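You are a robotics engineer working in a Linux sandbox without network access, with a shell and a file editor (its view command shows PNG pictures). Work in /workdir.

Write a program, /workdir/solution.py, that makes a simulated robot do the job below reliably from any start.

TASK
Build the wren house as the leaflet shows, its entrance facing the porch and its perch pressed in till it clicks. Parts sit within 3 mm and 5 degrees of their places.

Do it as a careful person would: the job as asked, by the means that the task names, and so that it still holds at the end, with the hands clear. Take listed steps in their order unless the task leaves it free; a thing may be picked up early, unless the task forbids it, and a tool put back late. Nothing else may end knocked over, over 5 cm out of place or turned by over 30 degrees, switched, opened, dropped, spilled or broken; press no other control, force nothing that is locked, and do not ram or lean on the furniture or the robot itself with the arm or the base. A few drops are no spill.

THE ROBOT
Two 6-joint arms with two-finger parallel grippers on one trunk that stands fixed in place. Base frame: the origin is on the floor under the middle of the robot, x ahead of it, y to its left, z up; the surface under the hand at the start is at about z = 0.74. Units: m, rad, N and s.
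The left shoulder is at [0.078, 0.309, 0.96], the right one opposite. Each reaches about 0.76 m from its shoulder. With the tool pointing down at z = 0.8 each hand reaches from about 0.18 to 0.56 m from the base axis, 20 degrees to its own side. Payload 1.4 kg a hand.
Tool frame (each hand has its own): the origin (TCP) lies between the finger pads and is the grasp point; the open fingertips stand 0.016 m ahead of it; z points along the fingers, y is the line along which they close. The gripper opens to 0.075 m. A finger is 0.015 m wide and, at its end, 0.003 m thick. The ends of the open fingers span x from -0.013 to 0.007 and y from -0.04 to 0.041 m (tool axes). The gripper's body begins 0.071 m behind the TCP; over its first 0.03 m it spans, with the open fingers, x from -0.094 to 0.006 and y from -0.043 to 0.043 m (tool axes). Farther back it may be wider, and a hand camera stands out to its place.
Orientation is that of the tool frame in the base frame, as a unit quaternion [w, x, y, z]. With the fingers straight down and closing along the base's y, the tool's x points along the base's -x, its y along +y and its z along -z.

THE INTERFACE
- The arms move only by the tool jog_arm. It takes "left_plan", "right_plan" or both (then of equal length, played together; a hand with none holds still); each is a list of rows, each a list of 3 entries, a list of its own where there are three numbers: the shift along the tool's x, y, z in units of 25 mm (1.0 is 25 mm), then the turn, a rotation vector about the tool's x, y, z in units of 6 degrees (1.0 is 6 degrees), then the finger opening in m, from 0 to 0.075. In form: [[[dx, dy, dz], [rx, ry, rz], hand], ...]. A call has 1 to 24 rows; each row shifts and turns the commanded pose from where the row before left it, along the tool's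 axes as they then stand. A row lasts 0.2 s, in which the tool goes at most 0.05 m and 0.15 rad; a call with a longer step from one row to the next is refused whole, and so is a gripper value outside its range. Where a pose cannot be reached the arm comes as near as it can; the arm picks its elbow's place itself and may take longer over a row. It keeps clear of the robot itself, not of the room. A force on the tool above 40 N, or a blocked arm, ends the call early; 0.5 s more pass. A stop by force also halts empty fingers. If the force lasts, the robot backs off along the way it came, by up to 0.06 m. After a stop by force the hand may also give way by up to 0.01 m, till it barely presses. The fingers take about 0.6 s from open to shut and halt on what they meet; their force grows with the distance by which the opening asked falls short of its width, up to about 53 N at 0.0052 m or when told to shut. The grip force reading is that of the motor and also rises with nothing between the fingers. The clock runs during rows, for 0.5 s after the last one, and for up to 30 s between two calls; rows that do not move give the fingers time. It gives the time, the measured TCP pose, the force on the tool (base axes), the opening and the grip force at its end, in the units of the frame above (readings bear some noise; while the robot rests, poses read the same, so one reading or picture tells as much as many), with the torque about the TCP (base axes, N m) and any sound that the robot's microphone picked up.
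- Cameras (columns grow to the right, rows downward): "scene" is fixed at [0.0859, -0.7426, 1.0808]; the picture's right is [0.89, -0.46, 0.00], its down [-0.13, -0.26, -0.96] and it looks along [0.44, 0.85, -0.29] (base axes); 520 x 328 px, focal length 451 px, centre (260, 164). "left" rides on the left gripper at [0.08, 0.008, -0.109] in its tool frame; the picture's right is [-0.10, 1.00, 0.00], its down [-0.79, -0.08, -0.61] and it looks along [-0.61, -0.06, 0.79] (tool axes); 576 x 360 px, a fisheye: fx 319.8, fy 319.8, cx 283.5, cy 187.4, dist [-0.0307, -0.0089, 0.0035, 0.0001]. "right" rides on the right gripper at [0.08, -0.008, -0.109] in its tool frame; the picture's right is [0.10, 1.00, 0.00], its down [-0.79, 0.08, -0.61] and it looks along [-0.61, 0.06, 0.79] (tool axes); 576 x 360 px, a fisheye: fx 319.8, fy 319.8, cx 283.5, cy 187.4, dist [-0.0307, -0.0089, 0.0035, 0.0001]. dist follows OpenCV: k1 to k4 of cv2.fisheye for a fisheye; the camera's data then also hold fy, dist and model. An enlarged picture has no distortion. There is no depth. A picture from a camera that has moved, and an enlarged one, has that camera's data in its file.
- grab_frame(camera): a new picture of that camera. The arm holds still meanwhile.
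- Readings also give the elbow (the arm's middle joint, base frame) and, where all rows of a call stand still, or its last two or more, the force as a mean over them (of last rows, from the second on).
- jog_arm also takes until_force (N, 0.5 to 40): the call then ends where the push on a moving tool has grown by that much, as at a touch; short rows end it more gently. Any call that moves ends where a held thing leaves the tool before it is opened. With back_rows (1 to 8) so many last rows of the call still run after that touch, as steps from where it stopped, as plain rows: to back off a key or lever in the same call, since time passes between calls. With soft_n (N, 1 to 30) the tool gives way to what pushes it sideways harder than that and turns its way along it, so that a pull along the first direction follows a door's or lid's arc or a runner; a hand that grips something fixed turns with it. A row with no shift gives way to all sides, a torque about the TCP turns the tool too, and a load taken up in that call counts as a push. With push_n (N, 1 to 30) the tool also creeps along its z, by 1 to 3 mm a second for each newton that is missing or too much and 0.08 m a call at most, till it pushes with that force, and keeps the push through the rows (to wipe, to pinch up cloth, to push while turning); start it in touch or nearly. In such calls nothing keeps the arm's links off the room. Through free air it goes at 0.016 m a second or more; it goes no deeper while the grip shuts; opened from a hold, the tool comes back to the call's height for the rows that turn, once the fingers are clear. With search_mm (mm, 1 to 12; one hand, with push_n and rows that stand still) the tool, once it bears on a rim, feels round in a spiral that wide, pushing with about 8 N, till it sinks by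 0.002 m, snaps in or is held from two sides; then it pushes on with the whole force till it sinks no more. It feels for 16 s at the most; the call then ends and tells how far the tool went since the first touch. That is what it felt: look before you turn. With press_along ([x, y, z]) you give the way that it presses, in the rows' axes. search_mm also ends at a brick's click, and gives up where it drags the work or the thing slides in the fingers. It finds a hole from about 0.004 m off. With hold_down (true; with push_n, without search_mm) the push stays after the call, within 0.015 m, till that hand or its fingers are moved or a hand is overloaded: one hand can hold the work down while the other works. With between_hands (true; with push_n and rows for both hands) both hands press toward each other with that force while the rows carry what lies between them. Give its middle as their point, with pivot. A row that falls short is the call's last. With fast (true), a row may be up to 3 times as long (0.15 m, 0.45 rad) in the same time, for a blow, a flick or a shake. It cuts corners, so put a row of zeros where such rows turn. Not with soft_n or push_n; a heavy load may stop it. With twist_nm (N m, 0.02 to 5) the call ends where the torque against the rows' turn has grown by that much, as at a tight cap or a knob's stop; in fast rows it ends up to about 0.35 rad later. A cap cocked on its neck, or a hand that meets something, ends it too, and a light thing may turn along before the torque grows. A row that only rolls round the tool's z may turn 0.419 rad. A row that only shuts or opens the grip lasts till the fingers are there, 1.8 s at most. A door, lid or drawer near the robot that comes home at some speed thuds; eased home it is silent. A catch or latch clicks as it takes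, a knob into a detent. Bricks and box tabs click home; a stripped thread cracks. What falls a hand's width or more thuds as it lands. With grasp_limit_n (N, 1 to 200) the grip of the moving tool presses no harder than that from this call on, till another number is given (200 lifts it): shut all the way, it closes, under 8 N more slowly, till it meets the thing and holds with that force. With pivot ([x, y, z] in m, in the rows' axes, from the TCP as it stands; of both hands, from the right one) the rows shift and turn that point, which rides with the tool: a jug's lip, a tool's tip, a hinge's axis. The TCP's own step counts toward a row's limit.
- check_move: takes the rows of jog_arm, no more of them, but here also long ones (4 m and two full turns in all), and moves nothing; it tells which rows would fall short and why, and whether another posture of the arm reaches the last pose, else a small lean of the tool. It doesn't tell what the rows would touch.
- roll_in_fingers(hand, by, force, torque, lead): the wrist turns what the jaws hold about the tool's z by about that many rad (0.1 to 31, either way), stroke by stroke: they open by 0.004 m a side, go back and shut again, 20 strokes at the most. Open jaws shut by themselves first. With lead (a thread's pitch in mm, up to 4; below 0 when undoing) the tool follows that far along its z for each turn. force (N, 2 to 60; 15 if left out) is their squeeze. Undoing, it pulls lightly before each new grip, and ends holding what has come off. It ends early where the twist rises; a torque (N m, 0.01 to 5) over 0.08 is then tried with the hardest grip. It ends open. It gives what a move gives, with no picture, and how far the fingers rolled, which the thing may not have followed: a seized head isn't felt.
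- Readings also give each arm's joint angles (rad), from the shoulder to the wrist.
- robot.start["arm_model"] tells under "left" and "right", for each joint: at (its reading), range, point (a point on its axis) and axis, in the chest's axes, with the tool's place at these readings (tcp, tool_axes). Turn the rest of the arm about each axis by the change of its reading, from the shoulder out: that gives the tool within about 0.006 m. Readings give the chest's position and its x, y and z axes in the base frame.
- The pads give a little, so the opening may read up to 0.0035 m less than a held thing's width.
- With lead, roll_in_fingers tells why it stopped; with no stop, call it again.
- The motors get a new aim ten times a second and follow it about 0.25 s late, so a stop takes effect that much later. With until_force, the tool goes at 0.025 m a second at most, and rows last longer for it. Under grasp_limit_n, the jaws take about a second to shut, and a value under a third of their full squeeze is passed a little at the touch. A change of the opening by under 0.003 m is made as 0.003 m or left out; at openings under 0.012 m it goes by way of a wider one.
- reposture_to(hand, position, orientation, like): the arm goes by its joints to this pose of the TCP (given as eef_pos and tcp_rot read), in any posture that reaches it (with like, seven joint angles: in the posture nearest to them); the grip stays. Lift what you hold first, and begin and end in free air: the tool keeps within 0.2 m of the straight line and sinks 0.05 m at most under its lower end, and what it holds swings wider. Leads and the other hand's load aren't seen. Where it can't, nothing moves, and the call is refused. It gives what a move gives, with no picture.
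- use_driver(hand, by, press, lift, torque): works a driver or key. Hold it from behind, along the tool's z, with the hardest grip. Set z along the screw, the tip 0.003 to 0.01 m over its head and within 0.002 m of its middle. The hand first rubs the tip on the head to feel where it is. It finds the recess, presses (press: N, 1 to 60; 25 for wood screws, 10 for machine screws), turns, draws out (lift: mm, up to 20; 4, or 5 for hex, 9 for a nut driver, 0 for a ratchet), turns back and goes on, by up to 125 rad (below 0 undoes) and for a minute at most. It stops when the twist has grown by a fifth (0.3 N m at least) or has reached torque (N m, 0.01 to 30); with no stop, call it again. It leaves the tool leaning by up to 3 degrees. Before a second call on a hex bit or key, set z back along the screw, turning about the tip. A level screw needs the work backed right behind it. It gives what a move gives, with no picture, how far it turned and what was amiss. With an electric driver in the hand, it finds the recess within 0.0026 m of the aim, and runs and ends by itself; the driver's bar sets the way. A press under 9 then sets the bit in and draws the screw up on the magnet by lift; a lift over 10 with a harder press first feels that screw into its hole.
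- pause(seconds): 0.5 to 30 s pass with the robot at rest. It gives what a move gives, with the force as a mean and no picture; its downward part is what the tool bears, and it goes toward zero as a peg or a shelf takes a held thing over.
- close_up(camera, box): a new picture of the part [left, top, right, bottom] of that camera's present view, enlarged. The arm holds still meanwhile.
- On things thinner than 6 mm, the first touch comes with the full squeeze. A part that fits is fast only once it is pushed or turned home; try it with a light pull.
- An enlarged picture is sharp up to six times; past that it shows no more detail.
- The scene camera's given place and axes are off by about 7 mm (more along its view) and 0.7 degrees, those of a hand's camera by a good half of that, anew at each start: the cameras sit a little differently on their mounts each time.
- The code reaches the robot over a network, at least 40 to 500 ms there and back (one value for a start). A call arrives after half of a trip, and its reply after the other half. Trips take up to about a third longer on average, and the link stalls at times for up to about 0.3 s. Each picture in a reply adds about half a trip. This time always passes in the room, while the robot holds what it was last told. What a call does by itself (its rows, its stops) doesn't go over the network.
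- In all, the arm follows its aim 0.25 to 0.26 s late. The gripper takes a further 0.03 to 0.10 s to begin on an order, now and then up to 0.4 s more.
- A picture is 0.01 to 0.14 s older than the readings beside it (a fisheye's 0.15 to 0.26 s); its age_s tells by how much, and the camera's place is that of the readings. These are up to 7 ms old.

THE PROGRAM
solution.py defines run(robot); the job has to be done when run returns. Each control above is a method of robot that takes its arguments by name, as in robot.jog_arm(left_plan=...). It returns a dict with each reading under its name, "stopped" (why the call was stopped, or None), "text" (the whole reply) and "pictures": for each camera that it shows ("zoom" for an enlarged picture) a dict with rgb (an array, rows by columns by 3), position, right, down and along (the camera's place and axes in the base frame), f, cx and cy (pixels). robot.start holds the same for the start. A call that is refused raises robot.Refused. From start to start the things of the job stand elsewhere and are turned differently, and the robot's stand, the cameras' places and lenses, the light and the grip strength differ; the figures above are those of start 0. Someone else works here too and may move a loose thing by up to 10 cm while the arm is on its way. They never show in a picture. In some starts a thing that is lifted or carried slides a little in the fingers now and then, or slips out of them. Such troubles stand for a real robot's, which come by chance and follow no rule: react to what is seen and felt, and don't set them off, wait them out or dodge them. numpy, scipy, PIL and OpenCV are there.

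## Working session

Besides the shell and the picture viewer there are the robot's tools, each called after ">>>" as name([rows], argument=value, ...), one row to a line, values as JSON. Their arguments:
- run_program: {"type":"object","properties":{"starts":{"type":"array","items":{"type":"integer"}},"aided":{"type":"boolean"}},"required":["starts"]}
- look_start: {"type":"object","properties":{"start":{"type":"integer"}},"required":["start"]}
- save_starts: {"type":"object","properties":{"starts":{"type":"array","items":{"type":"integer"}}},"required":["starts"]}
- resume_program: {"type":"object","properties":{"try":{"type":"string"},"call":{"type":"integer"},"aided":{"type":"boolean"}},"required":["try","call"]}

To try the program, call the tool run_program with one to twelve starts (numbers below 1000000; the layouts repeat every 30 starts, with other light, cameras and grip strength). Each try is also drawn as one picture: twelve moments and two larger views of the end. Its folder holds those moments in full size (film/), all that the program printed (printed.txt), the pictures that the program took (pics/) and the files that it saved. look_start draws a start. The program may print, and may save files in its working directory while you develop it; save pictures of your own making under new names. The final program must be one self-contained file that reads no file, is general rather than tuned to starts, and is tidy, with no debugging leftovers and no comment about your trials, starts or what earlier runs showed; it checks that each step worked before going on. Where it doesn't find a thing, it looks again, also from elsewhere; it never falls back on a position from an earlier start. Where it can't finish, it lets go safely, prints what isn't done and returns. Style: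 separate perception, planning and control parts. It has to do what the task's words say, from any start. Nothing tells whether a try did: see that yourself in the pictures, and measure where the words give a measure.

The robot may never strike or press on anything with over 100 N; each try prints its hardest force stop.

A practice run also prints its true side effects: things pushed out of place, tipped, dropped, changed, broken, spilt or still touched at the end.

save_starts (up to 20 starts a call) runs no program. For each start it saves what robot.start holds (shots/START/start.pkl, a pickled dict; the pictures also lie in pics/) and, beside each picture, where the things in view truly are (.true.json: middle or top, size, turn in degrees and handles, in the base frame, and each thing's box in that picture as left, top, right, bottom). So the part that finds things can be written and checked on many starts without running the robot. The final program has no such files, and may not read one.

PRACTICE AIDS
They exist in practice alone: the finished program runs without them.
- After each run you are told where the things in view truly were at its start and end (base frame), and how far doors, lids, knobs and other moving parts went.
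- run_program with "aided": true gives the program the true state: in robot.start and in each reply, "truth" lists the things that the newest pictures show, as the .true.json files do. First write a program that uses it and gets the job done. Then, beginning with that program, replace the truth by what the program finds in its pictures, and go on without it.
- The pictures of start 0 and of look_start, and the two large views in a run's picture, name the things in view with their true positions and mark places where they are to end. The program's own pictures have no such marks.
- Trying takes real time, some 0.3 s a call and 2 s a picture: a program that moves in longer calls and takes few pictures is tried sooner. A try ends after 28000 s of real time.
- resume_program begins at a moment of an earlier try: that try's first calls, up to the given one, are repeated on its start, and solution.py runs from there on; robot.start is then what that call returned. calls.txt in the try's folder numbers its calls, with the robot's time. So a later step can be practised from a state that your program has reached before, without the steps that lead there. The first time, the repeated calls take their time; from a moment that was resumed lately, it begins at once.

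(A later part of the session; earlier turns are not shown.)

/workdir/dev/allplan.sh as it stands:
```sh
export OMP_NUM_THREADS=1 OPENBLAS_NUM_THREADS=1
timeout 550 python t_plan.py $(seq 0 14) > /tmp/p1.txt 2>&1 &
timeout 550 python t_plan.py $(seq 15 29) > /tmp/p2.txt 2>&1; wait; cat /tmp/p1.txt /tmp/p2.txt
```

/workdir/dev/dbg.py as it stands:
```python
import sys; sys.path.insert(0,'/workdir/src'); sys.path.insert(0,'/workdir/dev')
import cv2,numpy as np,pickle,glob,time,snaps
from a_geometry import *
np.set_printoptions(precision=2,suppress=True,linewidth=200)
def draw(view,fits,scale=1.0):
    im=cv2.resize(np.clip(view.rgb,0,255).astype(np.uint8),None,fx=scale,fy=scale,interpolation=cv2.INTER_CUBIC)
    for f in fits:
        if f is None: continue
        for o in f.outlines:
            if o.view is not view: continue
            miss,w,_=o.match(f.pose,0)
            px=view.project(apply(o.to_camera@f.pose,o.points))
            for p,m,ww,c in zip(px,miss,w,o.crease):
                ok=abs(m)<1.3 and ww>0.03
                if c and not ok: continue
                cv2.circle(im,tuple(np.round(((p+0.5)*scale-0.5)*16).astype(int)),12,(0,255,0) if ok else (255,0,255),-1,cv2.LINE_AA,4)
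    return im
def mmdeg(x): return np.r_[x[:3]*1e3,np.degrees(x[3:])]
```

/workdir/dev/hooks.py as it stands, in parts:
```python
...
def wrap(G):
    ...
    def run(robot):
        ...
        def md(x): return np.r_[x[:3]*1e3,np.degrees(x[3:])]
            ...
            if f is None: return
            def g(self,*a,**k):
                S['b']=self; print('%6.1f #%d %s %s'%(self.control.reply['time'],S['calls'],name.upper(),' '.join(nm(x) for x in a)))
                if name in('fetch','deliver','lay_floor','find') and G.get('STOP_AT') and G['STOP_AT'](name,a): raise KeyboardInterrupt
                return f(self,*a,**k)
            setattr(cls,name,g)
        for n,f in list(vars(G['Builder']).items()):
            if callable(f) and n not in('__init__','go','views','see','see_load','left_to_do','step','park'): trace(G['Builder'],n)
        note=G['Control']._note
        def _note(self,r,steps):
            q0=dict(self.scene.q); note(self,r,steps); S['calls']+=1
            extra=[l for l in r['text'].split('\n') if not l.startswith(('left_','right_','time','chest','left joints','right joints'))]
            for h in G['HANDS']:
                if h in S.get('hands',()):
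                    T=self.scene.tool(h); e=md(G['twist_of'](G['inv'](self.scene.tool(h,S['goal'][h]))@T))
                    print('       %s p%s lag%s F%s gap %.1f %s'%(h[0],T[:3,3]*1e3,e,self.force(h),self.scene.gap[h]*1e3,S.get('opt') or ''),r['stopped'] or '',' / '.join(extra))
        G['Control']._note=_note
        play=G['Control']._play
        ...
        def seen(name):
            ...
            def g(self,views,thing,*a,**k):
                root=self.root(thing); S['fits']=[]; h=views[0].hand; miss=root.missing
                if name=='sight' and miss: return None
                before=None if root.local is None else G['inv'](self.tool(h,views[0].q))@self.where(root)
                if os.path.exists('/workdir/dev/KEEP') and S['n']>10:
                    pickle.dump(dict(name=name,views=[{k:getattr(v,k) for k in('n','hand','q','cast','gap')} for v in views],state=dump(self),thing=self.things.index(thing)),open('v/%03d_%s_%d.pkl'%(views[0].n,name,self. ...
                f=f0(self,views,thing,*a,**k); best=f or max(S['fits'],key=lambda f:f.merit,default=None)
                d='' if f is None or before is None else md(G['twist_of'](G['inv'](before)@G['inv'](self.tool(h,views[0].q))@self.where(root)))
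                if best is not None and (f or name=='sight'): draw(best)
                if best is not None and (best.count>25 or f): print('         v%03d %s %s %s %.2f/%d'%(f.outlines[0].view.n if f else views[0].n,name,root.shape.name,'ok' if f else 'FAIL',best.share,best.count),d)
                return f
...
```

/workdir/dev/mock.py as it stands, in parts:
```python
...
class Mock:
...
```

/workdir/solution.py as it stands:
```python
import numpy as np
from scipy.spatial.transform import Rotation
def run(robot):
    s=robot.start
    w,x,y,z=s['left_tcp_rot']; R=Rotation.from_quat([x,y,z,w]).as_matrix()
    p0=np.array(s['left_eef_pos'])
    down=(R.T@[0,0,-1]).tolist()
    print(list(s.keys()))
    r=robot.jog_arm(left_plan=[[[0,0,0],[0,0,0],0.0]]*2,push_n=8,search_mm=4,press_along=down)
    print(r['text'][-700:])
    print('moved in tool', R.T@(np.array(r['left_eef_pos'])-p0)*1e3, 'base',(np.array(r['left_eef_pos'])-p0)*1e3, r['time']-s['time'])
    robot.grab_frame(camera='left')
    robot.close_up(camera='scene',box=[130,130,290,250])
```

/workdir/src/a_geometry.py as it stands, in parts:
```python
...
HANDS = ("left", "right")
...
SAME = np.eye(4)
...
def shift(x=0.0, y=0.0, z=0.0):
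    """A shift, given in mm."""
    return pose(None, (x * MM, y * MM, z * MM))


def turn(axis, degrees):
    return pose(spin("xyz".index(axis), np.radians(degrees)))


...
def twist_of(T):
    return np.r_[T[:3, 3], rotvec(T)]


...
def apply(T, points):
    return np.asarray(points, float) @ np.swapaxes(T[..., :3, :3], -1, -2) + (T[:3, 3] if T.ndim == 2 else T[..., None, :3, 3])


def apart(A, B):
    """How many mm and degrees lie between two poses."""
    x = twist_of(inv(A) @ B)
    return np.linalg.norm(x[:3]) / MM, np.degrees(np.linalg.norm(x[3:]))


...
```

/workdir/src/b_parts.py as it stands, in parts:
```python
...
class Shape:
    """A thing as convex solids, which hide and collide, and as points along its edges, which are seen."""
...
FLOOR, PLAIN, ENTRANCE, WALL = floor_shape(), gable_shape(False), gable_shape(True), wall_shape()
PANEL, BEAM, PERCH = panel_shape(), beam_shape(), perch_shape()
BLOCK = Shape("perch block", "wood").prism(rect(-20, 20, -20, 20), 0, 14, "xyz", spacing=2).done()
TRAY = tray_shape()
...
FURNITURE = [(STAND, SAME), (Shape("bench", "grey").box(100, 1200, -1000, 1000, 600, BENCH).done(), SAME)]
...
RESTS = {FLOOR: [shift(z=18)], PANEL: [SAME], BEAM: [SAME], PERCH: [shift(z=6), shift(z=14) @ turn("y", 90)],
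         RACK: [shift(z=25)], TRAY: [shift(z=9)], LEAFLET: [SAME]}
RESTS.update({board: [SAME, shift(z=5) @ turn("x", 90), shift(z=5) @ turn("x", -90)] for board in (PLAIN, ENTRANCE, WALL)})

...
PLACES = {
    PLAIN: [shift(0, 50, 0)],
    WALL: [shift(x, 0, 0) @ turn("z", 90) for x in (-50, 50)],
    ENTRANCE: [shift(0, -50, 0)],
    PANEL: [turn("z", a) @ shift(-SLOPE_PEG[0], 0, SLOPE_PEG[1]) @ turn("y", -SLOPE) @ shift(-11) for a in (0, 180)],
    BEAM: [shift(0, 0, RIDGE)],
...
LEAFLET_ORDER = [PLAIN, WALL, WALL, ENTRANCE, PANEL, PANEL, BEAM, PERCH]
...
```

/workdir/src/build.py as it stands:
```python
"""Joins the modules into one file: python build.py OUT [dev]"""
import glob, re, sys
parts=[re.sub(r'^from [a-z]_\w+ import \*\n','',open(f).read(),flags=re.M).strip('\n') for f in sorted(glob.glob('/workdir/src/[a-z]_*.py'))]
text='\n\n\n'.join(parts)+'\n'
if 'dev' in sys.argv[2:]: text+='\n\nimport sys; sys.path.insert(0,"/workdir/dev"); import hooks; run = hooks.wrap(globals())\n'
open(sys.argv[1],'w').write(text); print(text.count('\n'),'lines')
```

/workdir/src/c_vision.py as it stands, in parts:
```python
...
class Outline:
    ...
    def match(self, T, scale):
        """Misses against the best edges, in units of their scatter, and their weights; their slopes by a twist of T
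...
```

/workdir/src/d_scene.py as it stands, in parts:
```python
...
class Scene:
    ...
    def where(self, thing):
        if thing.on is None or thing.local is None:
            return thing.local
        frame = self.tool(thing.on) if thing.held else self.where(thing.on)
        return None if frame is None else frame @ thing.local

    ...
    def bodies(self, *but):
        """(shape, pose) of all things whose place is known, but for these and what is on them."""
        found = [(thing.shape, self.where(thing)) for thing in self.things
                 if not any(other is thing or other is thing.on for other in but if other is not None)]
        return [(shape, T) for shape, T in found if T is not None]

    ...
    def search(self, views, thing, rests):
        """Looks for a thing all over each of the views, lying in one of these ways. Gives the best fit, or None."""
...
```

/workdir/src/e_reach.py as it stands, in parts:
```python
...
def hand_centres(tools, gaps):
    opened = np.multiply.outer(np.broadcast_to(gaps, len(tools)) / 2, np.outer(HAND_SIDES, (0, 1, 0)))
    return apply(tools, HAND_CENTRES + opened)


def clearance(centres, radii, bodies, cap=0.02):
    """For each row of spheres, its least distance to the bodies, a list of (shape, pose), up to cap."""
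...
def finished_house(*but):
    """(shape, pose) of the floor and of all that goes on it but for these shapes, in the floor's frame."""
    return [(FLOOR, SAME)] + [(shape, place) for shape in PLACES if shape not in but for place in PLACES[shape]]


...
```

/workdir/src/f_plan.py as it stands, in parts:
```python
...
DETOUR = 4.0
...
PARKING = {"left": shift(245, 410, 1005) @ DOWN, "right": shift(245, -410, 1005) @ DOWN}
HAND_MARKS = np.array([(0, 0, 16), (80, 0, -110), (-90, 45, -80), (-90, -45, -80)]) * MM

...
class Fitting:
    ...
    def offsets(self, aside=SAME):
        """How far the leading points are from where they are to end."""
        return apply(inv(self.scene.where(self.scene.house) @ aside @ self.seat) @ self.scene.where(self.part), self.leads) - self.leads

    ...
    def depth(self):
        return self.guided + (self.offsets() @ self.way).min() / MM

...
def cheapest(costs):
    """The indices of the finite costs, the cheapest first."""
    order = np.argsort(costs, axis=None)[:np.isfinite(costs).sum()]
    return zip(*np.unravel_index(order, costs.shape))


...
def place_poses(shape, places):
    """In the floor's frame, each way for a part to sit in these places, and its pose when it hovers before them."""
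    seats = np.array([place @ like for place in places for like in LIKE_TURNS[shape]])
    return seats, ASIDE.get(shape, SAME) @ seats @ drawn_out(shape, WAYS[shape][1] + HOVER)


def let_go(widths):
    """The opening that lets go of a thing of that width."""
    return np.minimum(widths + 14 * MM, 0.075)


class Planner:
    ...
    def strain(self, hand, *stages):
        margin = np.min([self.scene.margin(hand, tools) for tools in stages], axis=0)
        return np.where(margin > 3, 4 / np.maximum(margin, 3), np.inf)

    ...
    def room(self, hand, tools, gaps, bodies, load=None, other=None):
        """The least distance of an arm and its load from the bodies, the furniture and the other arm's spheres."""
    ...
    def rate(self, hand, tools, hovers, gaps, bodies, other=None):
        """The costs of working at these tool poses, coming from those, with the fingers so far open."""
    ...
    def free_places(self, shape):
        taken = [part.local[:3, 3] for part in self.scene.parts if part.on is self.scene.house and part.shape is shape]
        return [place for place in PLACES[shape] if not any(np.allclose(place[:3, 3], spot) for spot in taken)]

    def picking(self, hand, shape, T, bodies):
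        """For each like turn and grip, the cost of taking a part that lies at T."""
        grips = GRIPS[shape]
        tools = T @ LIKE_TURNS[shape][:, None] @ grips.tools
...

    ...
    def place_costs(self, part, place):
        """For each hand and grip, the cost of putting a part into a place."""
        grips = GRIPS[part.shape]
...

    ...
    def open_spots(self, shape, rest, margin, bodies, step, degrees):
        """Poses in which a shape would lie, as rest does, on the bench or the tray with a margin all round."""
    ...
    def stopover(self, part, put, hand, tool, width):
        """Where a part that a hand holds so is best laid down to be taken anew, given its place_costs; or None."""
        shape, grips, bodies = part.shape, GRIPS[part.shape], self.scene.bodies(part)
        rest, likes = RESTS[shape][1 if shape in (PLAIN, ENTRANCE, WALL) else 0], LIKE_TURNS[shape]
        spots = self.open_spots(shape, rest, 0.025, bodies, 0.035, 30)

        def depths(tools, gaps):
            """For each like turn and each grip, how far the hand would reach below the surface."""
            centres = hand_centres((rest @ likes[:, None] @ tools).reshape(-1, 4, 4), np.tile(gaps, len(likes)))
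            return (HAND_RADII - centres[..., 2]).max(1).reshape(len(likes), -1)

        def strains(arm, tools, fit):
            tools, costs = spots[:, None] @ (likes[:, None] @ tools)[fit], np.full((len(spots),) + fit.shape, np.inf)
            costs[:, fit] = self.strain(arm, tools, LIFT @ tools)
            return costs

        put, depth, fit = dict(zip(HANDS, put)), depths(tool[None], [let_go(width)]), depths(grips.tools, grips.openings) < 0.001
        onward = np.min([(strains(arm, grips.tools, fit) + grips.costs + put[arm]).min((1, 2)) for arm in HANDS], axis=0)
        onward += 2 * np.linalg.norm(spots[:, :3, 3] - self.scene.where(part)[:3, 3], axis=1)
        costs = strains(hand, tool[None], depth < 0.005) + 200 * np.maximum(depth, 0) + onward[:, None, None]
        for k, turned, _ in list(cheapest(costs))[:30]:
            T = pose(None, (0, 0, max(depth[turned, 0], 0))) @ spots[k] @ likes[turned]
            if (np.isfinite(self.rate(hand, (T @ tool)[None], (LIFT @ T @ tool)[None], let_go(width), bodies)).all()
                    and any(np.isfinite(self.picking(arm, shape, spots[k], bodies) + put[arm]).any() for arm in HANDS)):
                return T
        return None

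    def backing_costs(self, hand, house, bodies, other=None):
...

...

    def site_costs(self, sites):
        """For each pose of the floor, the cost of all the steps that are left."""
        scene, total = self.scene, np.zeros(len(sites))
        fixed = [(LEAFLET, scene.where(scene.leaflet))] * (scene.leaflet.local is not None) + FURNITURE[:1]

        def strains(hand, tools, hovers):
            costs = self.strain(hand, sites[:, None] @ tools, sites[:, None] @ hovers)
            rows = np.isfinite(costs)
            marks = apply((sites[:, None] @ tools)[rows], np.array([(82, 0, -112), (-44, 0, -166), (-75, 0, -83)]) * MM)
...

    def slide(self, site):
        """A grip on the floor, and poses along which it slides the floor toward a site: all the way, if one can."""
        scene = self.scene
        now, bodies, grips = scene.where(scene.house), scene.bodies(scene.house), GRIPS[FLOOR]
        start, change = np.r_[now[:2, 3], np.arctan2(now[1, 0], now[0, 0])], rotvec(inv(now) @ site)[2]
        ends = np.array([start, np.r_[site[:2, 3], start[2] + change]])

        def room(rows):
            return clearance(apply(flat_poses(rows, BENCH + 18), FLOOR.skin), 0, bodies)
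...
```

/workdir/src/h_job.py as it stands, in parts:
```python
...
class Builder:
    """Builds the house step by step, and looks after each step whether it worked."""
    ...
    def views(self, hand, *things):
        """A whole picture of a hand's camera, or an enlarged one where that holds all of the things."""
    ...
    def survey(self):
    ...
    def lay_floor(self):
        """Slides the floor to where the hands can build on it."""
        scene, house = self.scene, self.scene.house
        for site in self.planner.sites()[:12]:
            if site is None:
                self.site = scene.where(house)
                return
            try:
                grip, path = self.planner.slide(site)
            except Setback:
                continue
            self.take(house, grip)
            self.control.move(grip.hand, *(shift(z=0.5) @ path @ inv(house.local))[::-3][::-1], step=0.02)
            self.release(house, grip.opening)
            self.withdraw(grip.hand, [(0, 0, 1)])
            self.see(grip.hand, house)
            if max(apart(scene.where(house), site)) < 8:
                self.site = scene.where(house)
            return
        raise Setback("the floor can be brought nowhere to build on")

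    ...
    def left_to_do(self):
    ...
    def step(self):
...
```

```bash
cd /workdir/dev; cat > t_x.py <<'EOF'
import sys; sys.argv=sys.argv[:1]
import mock; from mock import *
mock.LAY=1
m=Mock(1); b=Builder(m); b.survey()
while b.left_to_do()[0] is not PERCH: b.step()
sc,pl=b.scene,b.planner; part=sc.parts[-1]; H=sc.where(sc.house); print('house',H[:3,3],np.degrees(np.arctan2(H[1,0],H[0,0])),'perch',sc.where(part)[:3,[0,3]].T)
put=pl.place_costs(part,PLACES[PERCH][0]); print(put)
for h in HANDS:
    t=pl.picking(h,PERCH,sc.where(part),sc.bodies(part)); print(h,t.min(0))
sp=pl.open_spots(PERCH,RESTS[PERCH][0],0.025,sc.bodies(part),0.035,30); print(len(sp),np.unique((sp[:,:3,3]*1e3).round(),axis=0).tolist())
for g in GRIPS[PERCH].tools: print(mmdeg(twist_of(g)))
EOF
python t_x.py | cut -c1-1500
```

```text
house [0.3  0.   0.76] -15.342446943485191 perch [[-0.59 -0.81  0.  ]
 [ 0.34 -0.29  0.76]]
[[inf inf inf inf inf inf inf inf inf inf inf inf inf inf inf inf inf inf inf inf inf inf inf inf inf inf inf inf inf]
 [inf inf inf inf inf inf inf inf inf inf inf inf inf inf inf inf inf inf inf inf inf inf inf inf inf inf inf inf inf]]
left [ inf  inf  inf  inf  inf  inf  inf  inf  inf  inf  inf  inf  inf  inf  inf  inf  inf  inf  inf  inf  inf  inf  inf 2.12 2.13  inf  inf  inf  inf]
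right [0.84 0.86 0.91  inf  inf  inf  inf  inf  inf  inf  inf  inf  inf  inf 1.43 1.93 1.92 1.16 1.66 1.66 1.06 1.56 1.56 1.72 1.64 1.76  inf  inf  inf]
624 [[257.0, 139.0, 746.0], [292.0, -281.0, 755.0], [292.0, -246.0, 755.0], [292.0, -211.0, 755.0], [292.0, -176.0, 755.0], [292.0, 139.0, 746.0], [327.0, -351.0, 755.0], [327.0, -316.0, 755.0], [327.0, -281.0, 755.0], [327.0, -246.0, 755.0], [327.0, -211.0, 755.0], [327.0, -176.0, 755.0], [327.0, 104.0, 746.0], [327.0, 139.0, 746.0], [362.0, -351.0, 755.0], [362.0, -316.0, 755.0], [362.0, -281.0, 755.0], [362.0, -246.0, 755.0], [362.0, -211.0, 755.0], [362.0, -176.0, 755.0], [362.0, 104.0, 746.0], [397.0, -351.0, 755.0], [397.0, -316.0, 755.0], [397.0, -281.0, 755.0], [397.0, -246.0, 755.0], [397.0, -211.0, 755.0], [397.0, -141.0, 746.0], [397.0, -106.0, 746.0], [397.0, -71.0, 746.0], [397.0, -36.0, 746.0], [397.0, 104.0, 746.0], [432.0, -386.0, 755.0], [432.0, -351.0, 755.0], [432.0, -316.0, 755.0], [432.0, -281.0, 755.0], [432.0, -246.0, 755.0], [432.0, -211.0, 755.0], [432.0, -141.0, 746.0], [432.0, -106.0, 746.0], [432.0, -71.0, 746.0], [432.0, -36.0, 746.0], [432.0, -1.0, 746.0], [432.0, 34.0, 746.0], [432.0, 69.0, 746.0], [432.0, 104.0, 746.0], [467.0, -386.0, 755.0], [467.0, -351.0, 755.0], [467.0, -316.0, 755.0], [467.0, -281.0, 755.0], [467.0, -246.0, 755.0], [467.0, -211.0, 755.0], [467.0, -141.0, 746.0], [467.0, -106.0, 746.0], [467.0, -71.0, 746.0], [467.0, -36.0, 746.0], [467.0, -1.0, 746.0], [467.0, 34.0, 746.0], [467.0, 69.0, 746.0], [467.0, 104.0, 746.0], [502.0, -386.0, 755.0], [502.0, -351.0, 755.0], [502.0, -316.0, 755.0], [502.0, -281.0, 755.0], [502.0, -
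[-21.82   0.    12.17 175.39  -0.    40.49]
[-22.83   0.    11.82 173.03  -0.    49.61]
[-23.62   0.    11.39 170.7   -0.    57.11]
[-24.78   0.    10.45 166.3   -0.    68.88]
[-25.67   0.     9.69 161.78  -0.    78.91]
[-24.07   0.    11.71   0.   140.     0.  ]
[-14.07   0.    11.71   0.   140.     0.  ]
[-36.07   0.    11.71   0.   140.     0.  ]
[-20.76   0.    12.69   0.   160.     0.  ]
[-10.76   0.    12.69   0.   160.     0.  ]
[-32.76   0.    12.69   0.   160.     0.  ]
[-17.    0.   11.6   0.  180.    0. ]
[ -7.    0.   11.6   0.  180.    0. ]
[-29.    0.   11.6   0.  180.    0. ]
[  -9.93   -0.     11.71 -169.14    0.     61.56]
[   0.07   -0.     11.71 -169.14    0.     61.56]
[ -21.93   -0.     11.71 -169.14    0.     61.56]
[ -13.24   -0.     12.69 -177.27    0.     31.26]
[  -3.24   -0.     12.69 -177.27    0.     31.26]
[ -25.24   -0.     12.69 -177.27    0.     31.26]
[ -17.    -0.    11.6 -180.     0.     0. ]
[  -7.    -0.    11.6 -180.     0.     0. ]
[ -29.    -0.    11.6 -180.     0.     0. ]
[ -13.5    -6.31   12.15 -107.28  107.28   33.83]
[ -13.5    -3.76   12.69 -116.4   116.4    20.53]
[ -13.5    -0.     11.6  -127.28  127.28    0.  ]
[-13.5    6.31  12.15 107.28 107.28 -33.83]
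[-13.5    3.76  12.69 116.4  116.4  -20.53]
[-13.5    0.    11.6  127.28 127.28  -0.  ]
```

```bash
cd /workdir/dev; cat > t_x.py <<'EOF'
import sys; sys.argv=sys.argv[:1]
import mock; from mock import *
mock.LAY=1
m=Mock(1); b=Builder(m); b.survey()
while b.left_to_do()[0] is not PERCH: b.step()
sc,pl=b.scene,b.planner; part=sc.parts[-1]; H=sc.where(sc.house)
seats,hov=place_poses(PERCH,PLACES[PERCH]); g=GRIPS[PERCH]
for h in HANDS:
    T=H@seats[:,None]@g.tools; c=pl.strain(h,T,H@hov[:,None]@g.tools)
    for i,j in zip(*np.nonzero(np.isfinite(c))):
        if j>4 and j not in (14,15,16): continue
        r={s.name:round(pl.room(h,(shift(z=1.5)@T[i,j])[None],let_go(g.widths[j]),[(s,P)])[0]*1e3,1) for s,P in sc.bodies(part)}
        base=pl.room(h,(shift(z=1.5)@T[i,j])[None],let_go(g.widths[j]),[])[0]*1e3
        print(h,i,j,round(c[i,j],2),'furn %.1f'%base,{k:float(v) for k,v in r.items() if v<min(base-0.1,3)})
EOF
python t_x.py | cut -c1-200 | head -40
```

```text
left 0 14 0.07 furn 20.0 {'entrance gable': -7.4, 'plain gable': -13.4, 'roof panel': -19.1, 'ridge beam': -20.0}
left 0 15 0.07 furn 20.0 {'entrance gable': -6.2, 'plain gable': -12.6, 'roof panel': -19.1, 'ridge beam': -20.0}
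left 0 16 0.07 furn 20.0 {'entrance gable': -16.6, 'plain gable': -22.1, 'roof panel': -19.1, 'ridge beam': -20.0}
left 1 14 0.08 furn 20.0 {'wall': -8.6, 'entrance gable': -7.4, 'plain gable': -13.4, 'roof panel': -18.7, 'ridge beam': -20.6}
left 1 15 0.08 furn 20.0 {'wall': -8.6, 'entrance gable': -6.2, 'plain gable': -12.6, 'roof panel': -18.7, 'ridge beam': -20.6}
left 1 16 0.08 furn 20.0 {'wall': -8.6, 'entrance gable': -7.4, 'plain gable': -22.1, 'roof panel': -18.7, 'ridge beam': -20.6}
left 2 14 0.11 furn 20.0 {'wall': -6.4, 'entrance gable': -7.4, 'plain gable': -13.4, 'roof panel': -18.0, 'ridge beam': -20.3}
left 2 15 0.11 furn 20.0 {'wall': -6.6, 'entrance gable': -6.2, 'plain gable': -12.6, 'roof panel': -18.0, 'ridge beam': -20.3}
left 2 16 0.11 furn 20.0 {'wall': -5.4, 'entrance gable': -12.8, 'plain gable': -22.1, 'roof panel': -18.0, 'ridge beam': -20.3}
left 3 14 0.35 furn 20.0 {'wall': -16.3, 'entrance gable': -7.4, 'plain gable': -13.4, 'roof panel': -20.4, 'ridge beam': -0.4}
left 3 15 0.36 furn 20.0 {'wall': -16.3, 'entrance gable': -6.2, 'plain gable': -12.6, 'roof panel': -20.4, 'ridge beam': -0.4}
left 3 16 0.33 furn 20.0 {'wall': -16.3, 'entrance gable': -7.4, 'plain gable': -22.1, 'roof panel': -20.4, 'ridge beam': -0.4}
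left 19 0 0.34 furn -37.4 {}
left 20 0 0.16 furn -68.1 {}
left 20 1 0.95 furn -64.4 {}
left 20 14 0.51 furn -40.2 {}
left 20 15 0.67 furn -37.5 {}
left 20 16 0.4 furn -43.4 {}
left 21 0 0.17 furn -45.4 {}
left 21 1 0.85 furn -44.5 {}
left 21 14 0.14 furn -14.9 {}
left 21 15 0.15 furn -12.2 {'plain gable': -12.6}
left 21 16 0.13 furn -18.0 {'plain gable': -22.1}
left 22 0 0.29 furn -13.8 {}
left 22 14 0.11 furn 5.1 {'entrance gable': -7.4, 'plain gable': -13.4, 'roof panel': 1.5, 'ridge beam': -20.3}
left 22 15 0.12 furn 7.8 {'entrance gable': -6.2, 'plain gable': -12.6, 'roof panel': 1.5, 'ridge beam': -20.3}
left 22 16 0.1 furn 2.0 {'entrance gable': -12.8, 'plain gable': -22.1, 'roof panel': 1.5, 'ridge beam': -20.3}
left 23 14 0.08 furn 20.0 {'entrance gable': -7.4, 'plain gable': -13.4, 'roof panel': -16.7, 'ridge beam': -20.6}
left 23 15 0.09 furn 20.0 {'entrance gable': -6.2, 'plain gable': -12.6, 'roof panel': -16.7, 'ridge beam': -20.6}
left 23 16 0.08 furn 20.0 {'entrance gable': -7.4, 'plain gable': -22.1, 'roof panel': -16.7, 'ridge beam': -20.6}
right 5 1 0.5 furn -14.9 {'tray': -23.9}
right 5 2 0.35 furn -16.9 {'tray': -25.9}
right 5 3 0.66 furn -19.0 {'tray': -28.0}
```

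```bash
cd /workdir/dev; python - <<'EOF'
s=open('t_x.py').read()
s=s.replace("        if j>4 and j not in (14,15,16): continue\n","")
s=s.replace("        print(h,i,j","        if min(min(r.values()),base)>-8: print(h,i,j")
open('t_x.py','w').write(s)
EOF
python t_x.py | cut -c1-200 | head -40
```

```text
right 0 5 0.17 furn 20.0 {'entrance gable': -0.3, 'roof panel': -4.7, 'ridge beam': -6.4}
right 0 7 0.18 furn 20.0 {'roof panel': -4.1, 'ridge beam': -3.8}
right 1 5 0.12 furn 20.0 {'entrance gable': -0.3, 'roof panel': -6.5, 'ridge beam': -6.4}
right 1 7 0.13 furn 20.0 {'roof panel': -6.5, 'ridge beam': -5.9}
right 2 5 0.1 furn 20.0 {'entrance gable': -0.3, 'roof panel': -5.0, 'ridge beam': -7.1}
right 2 6 0.1 furn 20.0 {'entrance gable': -5.7, 'roof panel': -5.0, 'ridge beam': -7.1}
right 2 7 0.1 furn 20.0 {'roof panel': -3.3, 'ridge beam': -7.1}
right 3 5 0.13 furn 20.0 {'entrance gable': -0.3, 'roof panel': -7.3}
right 3 6 0.13 furn 20.0 {'entrance gable': -4.5, 'roof panel': -7.3}
right 3 7 0.13 furn 20.0 {'roof panel': -5.0}
right 3 8 0.14 furn 20.0 {'wall': -1.1, 'entrance gable': -6.9, 'roof panel': -7.5}
right 3 9 0.14 furn 20.0 {'wall': -5.0, 'entrance gable': -7.4, 'roof panel': -7.5, 'ridge beam': 2.2}
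right 3 10 0.14 furn 20.0 {'wall': -0.2, 'entrance gable': -3.5, 'roof panel': -7.0}
right 4 5 0.17 furn 20.0 {'entrance gable': 0.4, 'roof panel': -6.3}
right 4 6 0.18 furn 20.0 {'wall': 2.5, 'entrance gable': -4.5, 'roof panel': -6.3}
right 4 7 0.17 furn 20.0 {'roof panel': -6.3}
right 4 10 0.47 furn 20.0 {'wall': -1.5, 'entrance gable': -3.5, 'roof panel': -7.2}
right 4 26 0.14 furn 20.0 {'wall': -6.5, 'entrance gable': -1.8, 'roof panel': -7.9}
right 5 5 0.88 furn 2.1 {'tray': -6.9, 'roof panel': -2.7, "tray's border": -6.9}
right 5 6 0.73 furn 3.7 {'tray': -5.2, 'entrance gable': -4.5, 'roof panel': -6.1, "tray's border": -5.3}
right 22 5 0.48 furn 0.4 {'entrance gable': -0.3, 'ridge beam': -7.1}
right 22 6 0.38 furn 3.1 {'entrance gable': -5.7, 'ridge beam': -7.1}
right 22 7 0.68 furn -2.8 {'ridge beam': -7.1}
right 23 5 0.27 furn 20.0 {'entrance gable': -0.3, 'roof panel': -0.9, 'ridge beam': -6.5}
right 23 7 0.31 furn 20.0 {'roof panel': 1.1, 'ridge beam': -5.9}
```

```bash
cd /workdir/dev; python - <<'EOF'
s=open('t_x.py').read()
s=s[:s.index("for h in HANDS:")]+'''
for h in HANDS:
    T=H@seats[:,None]@g.tools; c=pl.strain(h,T,H@hov[:,None]@g.tools)
    for i,j in zip(*np.nonzero(np.isfinite(c))):
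        L=(seats[i]@g.tools[j])[None]
        if clearance(hand_centres(L,let_go(g.widths[j])),HAND_RADII,finished_house(PERCH))[0]<=0: continue
        r={s.name:round(pl.room(h,(shift(z=1.5)@T[i,j])[None],let_go(g.widths[j]),[(s,P)])[0]*1e3,1) for s,P in sc.bodies(part)}
        base=pl.room(h,(shift(z=1.5)@T[i,j])[None],let_go(g.widths[j]),[])[0]*1e3
        print(h,i,j,round(c[i,j],2),'furn %.1f'%base,{k:float(v) for k,v in r.items() if v<min(base-0.1,3)},'low %.0f'%((hand_centres(L,0.0)[...,2]-HAND_RADII).min()*1e3))
'''
open('t_x.py','w').write(s)
EOF
python t_x.py | cut -c1-200 | head -40
```

```text
left 19 0 0.34 furn -37.4 {} low -5
left 20 0 0.16 furn -68.1 {} low 11
left 20 1 0.95 furn -64.4 {} low 4
left 21 0 0.17 furn -45.4 {} low 27
left 21 1 0.85 furn -44.5 {} low 18
left 22 0 0.29 furn -13.8 {} low 30
right 5 1 0.5 furn -14.9 {'tray': -23.9} low -8
right 5 2 0.35 furn -16.9 {'tray': -25.9} low -11
right 5 3 0.66 furn -19.0 {'tray': -28.0} low -16
```

```bash
cd /workdir/src; python - <<'EOF'
s=open('f_plan.py').read()
a=s.index('    def site_costs('); b=s.index('    def slide(')
s=s[:a]+'''    def steps_left(self):
        """For each shape with loose parts, and each of its free places: the tool poses, in the floor's frame, that put
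        a part in and hover before that; the openings after; for each hand and part the costs of getting those grips."""
        scene, steps = self.scene, {}
        for shape in PLACES:
            grips, later = GRIPS[shape], LEAFLET_ORDER[LEAFLET_ORDER.index(shape):]
            loose = [part for part in scene.parts if part.shape is shape and part.on is not scene.house]
            gone = [part for part in scene.parts if part.shape not in later]
            takes = np.array([[np.zeros(len(grips.costs)) if part.missing else
                               self.picking(hand, shape, scene.where(part), scene.bodies(part, scene.house, *gone)).min(0)
                               for part in loose] for hand in HANDS])
            for place in self.free_places(shape):
                tools, hovers = ((T[:, None] @ grips.tools).reshape(-1, 4, 4) for T in place_poses(shape, [place]))
                index = np.arange(len(tools)) % len(grips.tools)
                built = [body for body in finished_house(*later[later.count(shape):]) if body[1] is not place]
                keep = clearance(hand_centres(tools, let_go(grips.widths[index])), HAND_RADII, built) > 0.001
                keep &= (hand_centres(tools, 0.0)[..., 2] - HAND_RADII).min(1) > -0.018
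                getting = np.minimum(takes, DETOUR * (3 if shape in BOARDS else 1) + grips.costs)
                steps.setdefault(shape, []).append((tools[keep], hovers[keep], let_go(grips.widths[index[keep]]), getting[..., index[keep]]))
        return steps

    def site_costs(self, sites, steps, thorough):
        """For each pose of the floor, the cost of these steps; unless thorough, with no regard to what is in the way."""
        scene, total = self.scene, np.zeros(len(sites))
        bodies = scene.bodies(scene.house, *scene.parts)
        for shape, places in steps.items():
            table = []
            for tools, hovers, gaps, getting in places:
                tools, hovers, row = sites[:, None] @ tools, sites[:, None] @ hovers, []
                for hand, gets in zip(HANDS, getting):
                    put = self.rate(hand, tools, hovers, gaps, bodies) if thorough else self.strain(hand, tools, hovers)
                    if shape is PERCH and thorough:
                        put += self.backing_costs(hand, sites[:, None], bodies).min(1, keepdims=True)
                    row.append((put + gets[:, None]).min(2))
                table.append(np.min(row, axis=0))
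            total += np.min([sum(costs[k] for costs, k in zip(table, order)) for order in permutations(range(len(table)))], axis=0)
        return total

    def sites(self):
        """Poses for the floor from which the house can be built, even if it ends a little off them, the best first.
        None stands for staying put."""
        scene, steps = self.scene, self.steps_left()
        now, bodies = scene.where(scene.house), scene.bodies(scene.house)
        sites = self.open_spots(FLOOR, RESTS[FLOOR][0], 0.018, bodies, 0.025, 15)
        sites = np.concatenate([now[None], sites[clearance(apply(sites, (0, 0, 0.1))[:, :1], 0.12, FURNITURE[:1]) > 0]])
        moves = np.array([0] + [0.6 + apart(now, site)[0] / 400 + apart(now, site)[1] / 300 for site in sites[1:]])
        bounds, costs = self.site_costs(sites, steps, False) + moves, np.full(len(sites), np.inf)
        order = [k for k, in cheapest(bounds)]
        for first in range(0, len(order), 20):
            rows = order[first:first + 20]
            if bounds[rows[0]] > np.sort(costs)[min(2, len(costs) - 1)]:
                break
            near = self.site_costs((sites[rows] @ NEAR_SITES[:, None]).reshape(-1, 4, 4), steps, True).reshape(-1, len(rows))
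            costs[rows] = np.minimum(near, near[0] + 6).mean(0) + moves[rows]
        return [sites[k] if k else None for k, in cheapest(costs)]

    def can_build(self):
        """Whether the steps that are left can be done with the house where it is."""
        return np.isfinite(self.site_costs(self.scene.where(self.scene.house)[None], self.steps_left(), True)[0])

'''+s[b:]
s=s.replace('''HAND_MARKS =''','''NEAR_SITES = np.array([SAME, shift(7, 7) @ turn("z", 3), shift(-7, 7) @ turn("z", -3), shift(y=-9)])
HAND_MARKS =''',1)
s=s.replace("RESTS[shape][1 if shape in (PLAIN, ENTRANCE, WALL) else 0]","RESTS[shape][1 if shape in BOARDS else 0]")
open('f_plan.py','w').write(s)
s=open('b_parts.py').read()
s=s.replace('''BLOCK = Shape(''','''BOARDS = (PLAIN, ENTRANCE, WALL)
BLOCK = Shape(''',1).replace("for board in (PLAIN, ENTRANCE, WALL)}","for board in BOARDS}")
open('b_parts.py','w').write(s)
s=open('h_job.py').read()
s=s.replace('''            if max(apart(scene.where(house), site)) < 8:
''','''            if max(apart(scene.where(house), site)) < 10 and self.planner.can_build():
''')
open('h_job.py','w').write(s)
EOF
cd ../dev; bash allplan.sh | cut -c1-200
```

```text
77
0 sites 92 10s slide l31 (357,97,-180) |pla:l 1 2 |wal:l 2 1 |wal:l 1 1 |ent:l 1 1 |roo:r 1 2 |roo:l 1 2 |rid:r 1 2 |per:r 2 stop 1:l 2 4(4s) back 1 16s
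1 sites 15 2s slide r33 (296,-20,0) |pla:l 1 1 |wal:l 1 3(2s) |wal:l 2 3 |ent:l 2 3(2s) |roo:r 1 2 |roo:r 2 2 |rid:r 2 2 |per:r 3 2 back 1 10s
2 sites 70 15s (360,69,31) |pla:l 1 1 |wal:l 1 3 |wal:l 2 2 |ent:l 1 3(2s) |roo:r 1 2 |roo:l 2 3(3s) |rid:l 3 2 |per:r 2 1 back 1 22s
3 sites 13 2s slide l22 (416,36,149) |pla:l 1 2 |wal:l 1 1 |wal:l 1 1 |ent:l 2 1 |roo:r 1 3(2s) |roo:r 2 1 |rid:r 1 2 |per:r 2 stop 1:l 2(2s) 3(7s) back 1 13s
4 sites 23 3s slide l8 (351,79,165) |pla:l 1 1 |wal:l 2 2 |wal:l 1 2 |ent:l 1 2 |roo:r 1 3 |roo:r 2 2 |rid:l 2 2 |per:r 1 stop 2:l 2 4(2s) back 1 10s
5 sites 36 10s slide l28 (317,152,45) |pla:l 1 2 |wal:l 1 3 |wal:l 2 3(2s) |ent:l 1 3 |roo:l 2 3 |roo:r 1 2 |rid:l 2 2 |per:r 1 2 back 1 18s
6 sites 14 3s slide l15 (410,114,29) |pla:l 1 2 |wal:l 1 3 |wal:l 2 2 |ent:l 1 3(3s) |roo:r 1 2 |roo:l 2 3 |rid:l 3 3 |per:r 1 stop 1:r 2 2 back 1 11s
7 sites 37 17s slide l7 (373,101,45) |pla:l 1 1 |wal:l 2 3(2s) |wal:l 2 3(4s) |ent:l 2 3(2s) |roo:r 1 2 |roo:l 2 3 |rid:l 2 2 |per:l 2 stop 1:r 1 4 back 2 28s
8 sites 17 3s slide r48 (348,-13,15) |pla:l 1 1 |wal:l 1 3 |wal:l 2 2 |ent:l 1 2(3s) |roo:r 1 2 |roo:r 2 2 |rid:r 2 2 |per:r 2 1 back 2 9s
9 sites 43 10s slide l19 (303,-41,0) |pla:l 1 2 |wal:l 1 3(2s) |wal:l 2 4(2s) |ent:l 2 3(2s) |roo:r 1 3 |roo:r 2 2 |rid:r 2 2 |per:r 2 stop 1:r 2 2 back 1 18s
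10 sites 21 2s slide l12 (405,172,59) |pla:l 1 2 |wal:l 1 3 |wal:l 1 2 |ent:l 1 3 |roo:l 2 3 |roo:r 1 2 |rid:l 2 3 |per:r 1 stop 1:r 1 2 back 1 7s
11 sites 9 2s slide r21 (380,-3,-15) |pla:l 1 1 |wal:l 1 2(3s) |wal:l 2 3(3s) |ent:l 2 3(3s) |roo:r 1 2 |roo:r 2 2 |rid:r 2 2 |per:r 2 2 back 1 14s
12 sites 8 2s slide l8 (389,-11,-15) |pla:l 2 2 |wal:l 2 3 |wal:l 2 4(2s) |ent:l 2 4(3s) |roo:r 1 2 |roo:r 2 2 |rid:r 2 2 |per:r 2 2 back 1 10s
13 sites 42 10s slide l11 (379,83,45) |pla:l 1 1 |wal:l 1 3(3s) |wal:l 2 3 |ent:l 1 3 |roo:r 1 2 |roo:l 2 4(2s) |rid:l 3 2 |per:r 1 2 back 2 20s
14 sites 54 8s slide l46 (388,89,44) |pla:l 1 1 |wal:l 1 3(2s) |wal:l 2 3 |ent:l 1 2 |roo:r 1 2 |roo:l 2 3 |rid:l 2 2 |per:r 1 2 back 1 14s
77
15 sites 70 8s slide l12 (388,111,45) |pla:l 1 3 |wal:l 1 3 |wal:l 2 3 |ent:l 1 3(2s) |roo:r 1 2 |roo:l 1 3 |rid:l 2 2 |per:r 1 stop 1:r 1 2 back 1 15s
16 sites 50 6s slide l15 (417,154,59) |pla:l 1 1 |wal:l 1 4(2s) |wal:l 2 3 |ent:l 1 2(2s) |roo:r 1 2 |roo:l 1 3 |rid:l 2 2 |per:r 1 stop 1:r 2 3 back 2 13s
17 sites 5 9s slide l5 (385,106,59) |pla:l 1 3 |wal:l 1 3 |wal:l 1 3(2s) |ent:l 2 3 |roo:r 1 2 |roo:l 2 4(3s) |rid:l 2 2 |per:r 1 1 back 2 17s
18 sites 33 5s slide r25 (362,-30,0) |pla:l 1 1 |wal:l 1 3 |wal:l 2 2 |ent:l 2 3(3s) |roo:r 1 2 |roo:r 2 2 |rid:r 2 2 |per:r 2 stop 1:r 2 2 back 1 12s
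19 sites 58 11s (392,100,37) |pla:l 1 1 |wal:l 1 3(3s) |wal:l 2 4(2s) |ent:l 1 3(2s) |roo:r 1 2 |roo:l 2 3 |rid:l 2 2 |per:r 1 2 back 1 20s
20 sites 37 8s (302,4,147) |pla:l 1 2 |wal:l 1 2 |wal:l 1 2 |ent:l 1 2 |roo:r 1 3(2s) |roo:r 2 1 |rid:r 2 2 |per:r 2 stop 1:l 1 2(3s) back 1 15s
21 sites 48 7s slide l21 (377,123,30) |pla:l 1 3 |wal:l 2 3(3s) |wal:l 2 4 |ent:l 1 4(2s) |roo:r 1 2 |roo:l 2 3 |rid:l 2 2 |per:r 1 3 back 1 17s
22 sites 16 2s (438,181,19) |pla:l 1 2 |wal:l 1 3 |wal:l 2 3 |ent:l 1 3(3s) |roo:r 1 2 |roo:l 2 3 |rid:l 2 3 |per:r 1 2 back 1 9s
23 sites 39 7s slide l17 (385,100,45) |pla:l 1 1 |wal:l 1 3(2s) |wal:l 2 3 |ent:l 1 2 |roo:r 1 2 |roo:l 2 4 |rid:l 2 2 |per:r 1 2 back 1 13s
24 sites 30 3s slide l23 (357,32,149) |pla:l 1 2 |wal:l 1 2 |wal:l 1 1 |ent:l 1 1 |roo:r 1 3(2s) |roo:r 2 1 |rid:r 1 2 |per:r 2 stop 1:l 1 3(5s) back 1 12s
25 sites 75 12s slide l24 (292,130,180) |pla:l 1 1 |wal:l 1 1 |wal:l 1 1 |ent:l 1 1 |roo:r 1 2 |roo:l 1 2 |rid:l 2 2 |per:r 1 stop 1:l 1 3(2s) back 1 16s
26 sites 73 9s (336,105,36) |pla:l 1 1 |wal:l 1 3 |wal:l 2 3(4s) |ent:l 2 3 |roo:r 1 2 |roo:l 2 3 |rid:r 1 3 |per:r 2 stop 1:r 2 2 back 2 18s
27 sites 44 7s slide r13 (359,-14,14) |pla:l 1 2 |wal:l 2 3(4s) |wal:l 2 4(2s) |ent:l 1 4(2s) |roo:r 1 2 |roo:r 2 2 |rid:r 2 2 |per:r 2 stop 1:r 2 2 back 1 19s
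28 sites 45 6s slide l31 (390,139,119) |pla:l 1 1 |wal:l 1 1 |wal:l 1 2 |ent:l 1 1 |roo:l 2 3 |roo:r 1 1 |rid:r 2 3 |per:r 2 stop 1:l 2 3(4s) back 2 13s
29 sites 15 2s slide l15 (325,-26,0) |pla:l 2 2 |wal:l 1 3(2s) |wal:l 2 2 |ent:l 2 3(3s) |roo:r 1 3 |roo:r 2 2 |rid:r 2 2 |per:r 2 1 back 1 10s
```

```bash
cd /workdir/dev; python - <<'EOF'
s=open('hooks.py').read()
s=s.replace("        note=G['Control']._note\n","""        depth=G['Fitting'].depth
        def _depth(self):
            d=depth(self); print('   => depth %.1f of %.0f offsets'%(d,self.guided),(self.offsets()*1e3).ravel()); return d
        G['Fitting'].depth=_depth
        attach=G['Scene'].attach
        def _attach(self,part,place):
            print('   => placed',part.shape.name,min((md(G['twist_of'](G['inv'](self.where(self.house)@place@l)@self.where(part))) for l in G['LIKE_TURNS'][part.shape]),key=lambda x:abs(x).sum())); attach(self,part,place)
        G['Scene'].attach=_attach
        note=G['Control']._note
""",1)
s=s.replace("print('         v%03d %s %s %s %.2f/%d'%(f.outlines[0].view.n if f else views[0].n,name,","print('         v%03d%s %s %s %s %.2f/%d'%(f.outlines[0].view.n if f else views[0].n,(f.outlines[0].view if f else views[0]).hand[0],name,")
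open('hooks.py','w').write(s)
open('s.py','w').write('''"""python s.py RUN [level]: short digest of the logs of a run."""
import sys,glob,re
lv=int(sys.argv[2]) if len(sys.argv)>2 else 0
for d in sorted(glob.glob('/workdir/runs/'+sys.argv[1]+'*')):
    L=[re.sub(' +',' ',l.strip()).replace('[ ','[').replace(' ]',']').replace('-0.]','0]').replace('-0. ','0 ').replace('. ',' ') for l in open(d+'/log.txt')]
    out=[]; tries=0
    for l in L:
        if l.startswith('=> depth'):
            tries+=1
            if lv: out.append('\\n  '+l)
        elif l.startswith('=> placed'):
            v=[abs(float(x)) for x in l[l.index('[')+1:-1].split()]
            out.append(('\\n  '+l) if lv else ' %s%s(%.1f,%.1f)'%(l.split()[2][:3],'' if tries==1 else 'x%d'%tries,max(v[:3]),max(v[3:]))); tries=0
        elif l.startswith('!!'): out.append('\\n  '+last+' '+l+'\\n  ')
        elif 'Error' in l: out.append('\\n  '+l)
        elif 'LAY_DOWN' in l: out.append(' laydown')
        elif 'click' in l.lower() and lv==0: out.append(' click')
        elif lv>1 and l.startswith('v') and not 'rack' in l: out.append('\\n    '+l)
        elif lv and re.search('INSERT|WATCH|CHECK|PRESS|TAKE',l): out.append('\\n '+l[:40])
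        if re.match(r'[\\d.]+ #',l): last=' '.join(l.split()[:3])
    print(d.split('/')[-1],''.join(out).rstrip(),'|',last)
''')
EOF
cd ../src; python build.py ../solution.py dev; ls ../dev/KEEP
```

```text
2182 lines
../dev/KEEP
```

>>> run_program(starts=[73,61,32])

```text
start 73: the program ran to its end; ended at 444 s after 312 calls; force stops 0; side effects: none; picture: runs/019_start73/film.png
truly, at the start (base frame, m): wren house floor middle [0.306, 0.092, 0.749], turned 50.0 degrees; plain gable middle [0.447, 0.375, 0.828], turned -93.0 degrees; entrance gable middle [0.377, 0.379, 0.828], turned -93.0 degrees; wren house wall middle [0.302, 0.384, 0.803], turned -93.0 degrees; roof panel middle [0.393, -0.119, 0.759], turned 57.0 degrees; wren house wall middle [0.232, 0.388, 0.803], turned -93.0 degrees; roof panel middle [0.419, -0.306, 0.759], turned 68.0 degrees; ridge beam middle [0.234, -0.128, 0.758], turned 172.0 degrees; perch middle [0.267, -0.302, 0.755], turned 58.0 degrees; roof parts board middle [0.338, -0.206, 0.751], turned -94.0 degrees; slotted wall board middle [0.337, 0.382, 0.752], turned -93.0 degrees; wren house leaflet middle [0.636, 0.046, 0.873], turned -95.0 degrees
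truly, at the end (base frame, m): wren house floor middle [0.323, 0.063, 0.749], turned 32.0 degrees; plain gable middle [0.289, 0.118, 0.821], turned -148.0 degrees; entrance gable middle [0.341, 0.034, 0.821], turned 32.0 degrees; wren house wall middle [0.357, 0.103, 0.796], turned 122.0 degrees; roof panel middle [0.358, 0.103, 0.868], turned 32.0 degrees; wren house wall middle [0.272, 0.049, 0.796], turned 122.0 degrees; roof panel middle [0.271, 0.049, 0.868], turned -148.0 degrees; ridge beam middle [0.314, 0.075, 0.892], turned 32.0 degrees; perch middle [0.353, 0.016, 0.793], turned -144.0 degrees; slotted wall board middle [0.337, 0.382, 0.752], turned -93.0 degrees; roof parts board middle [0.338, -0.206, 0.751], turned -94.0 degrees

start 61: the program ran to its end; ended at 208 s after 155 calls; force stops 0; side effects: wren front is still touched; picture: runs/019_start61/film.png
truly, at the start (base frame, m): wren house floor middle [0.454, -0.018, 0.749], turned 101.0 degrees; plain gable middle [0.495, 0.239, 0.828], turned -100.0 degrees; entrance gable middle [0.426, 0.251, 0.828], turned -100.0 degrees; wren house wall middle [0.352, 0.264, 0.803], turned -100.0 degrees; roof panel middle [0.451, -0.229, 0.759], turned -95.0 degrees; wren house wall middle [0.283, 0.277, 0.803], turned -100.0 degrees; roof panel middle [0.481, -0.355, 0.759], turned -116.0 degrees; ridge beam middle [0.295, -0.24, 0.758], turned -5.0 degrees; perch middle [0.347, -0.282, 0.755], turned 144.0 degrees; roof parts board middle [0.391, -0.283, 0.751], turned -95.0 degrees; slotted wall board middle [0.387, 0.258, 0.752], turned -100.0 degrees
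truly, at the end (base frame, m): wren house floor middle [0.354, 0.02, 0.749], turned 149.0 degrees; plain gable middle [0.32, -0.036, 0.821], turned 149.0 degrees; entrance gable middle [0.242, 0.408, 0.955], turned 179.0 degrees; wren house wall middle [0.388, -0.019, 0.796], turned 59.0 degrees; roof panel middle [0.451, -0.229, 0.759], turned -95.0 degrees; wren house wall middle [0.303, 0.033, 0.796], turned 59.0 degrees; roof panel middle [0.481, -0.355, 0.759], turned -116.0 degrees; ridge beam middle [0.295, -0.24, 0.758], turned -5.0 degrees; perch middle [0.347, -0.282, 0.755], turned 144.0 degrees; roof parts board middle [0.391, -0.283, 0.751], turned -95.0 degrees; slotted wall board middle [0.387, 0.258, 0.752], turned -100.0 degrees
the entrance gable is not seen in the hand
the entrance gable is not seen in the hand
the entrance gable is not seen in the hand
the entrance gable is not seen in the hand
the entrance gable is not seen in the hand
the entrance gable is not seen in the hand

start 32: the program ran to its end; ended at 430 s after 291 calls; force stops 0; side effects: none; picture: runs/019_start32/film.png
truly, at the start (base frame, m): wren house floor middle [0.368, 0.057, 0.749], turned 31.0 degrees; plain gable middle [0.448, 0.349, 0.828], turned -82.0 degrees; entrance gable middle [0.379, 0.34, 0.828], turned -82.0 degrees; wren house wall middle [0.305, 0.329, 0.803], turned -82.0 degrees; roof panel middle [0.374, -0.161, 0.759], turned 82.0 degrees; wren house wall middle [0.235, 0.319, 0.803], turned -82.0 degrees; roof panel middle [0.409, -0.286, 0.759], turned -106.0 degrees; ridge beam middle [0.244, -0.185, 0.758], turned -1.0 degrees; perch middle [0.237, -0.3, 0.776], turned 89.0 degrees; roof parts board middle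 [0.343, -0.222, 0.751], turned -91.0 degrees; slotted wall board middle [0.339, 0.334, 0.752], turned -82.0 degrees; wren house leaflet middle [0.652, -0.03, 0.873], turned -78.0 degrees
truly, at the end (base frame, m): wren house floor middle [0.365, 0.072, 0.749], turned 32.0 degrees; plain gable middle [0.331, 0.127, 0.821], turned 32.0 degrees; entrance gable middle [0.384, 0.042, 0.821], turned 32.0 degrees; wren house wall middle [0.315, 0.057, 0.796], turned -58.0 degrees; roof panel middle [0.401, 0.112, 0.868], turned 32.0 degrees; wren house wall middle [0.399, 0.111, 0.796], turned -58.0 degrees; roof panel middle [0.314, 0.057, 0.868], turned -148.0 degrees; ridge beam middle [0.358, 0.085, 0.892], turned 32.0 degrees; perch middle [0.399, 0.019, 0.764], turned 31.0 degrees; slotted wall board middle [0.339, 0.334, 0.752], turned -82.0 degrees; roof parts board middle [0.343, -0.222, 0.751], turned -91.0 degrees
the perch is not seen in its place
the perch is not to be found
no grip on the perch leads to its place
no grip on the perch leads to its place
no grip on the perch leads to its place
no grip on the perch leads to its place
```

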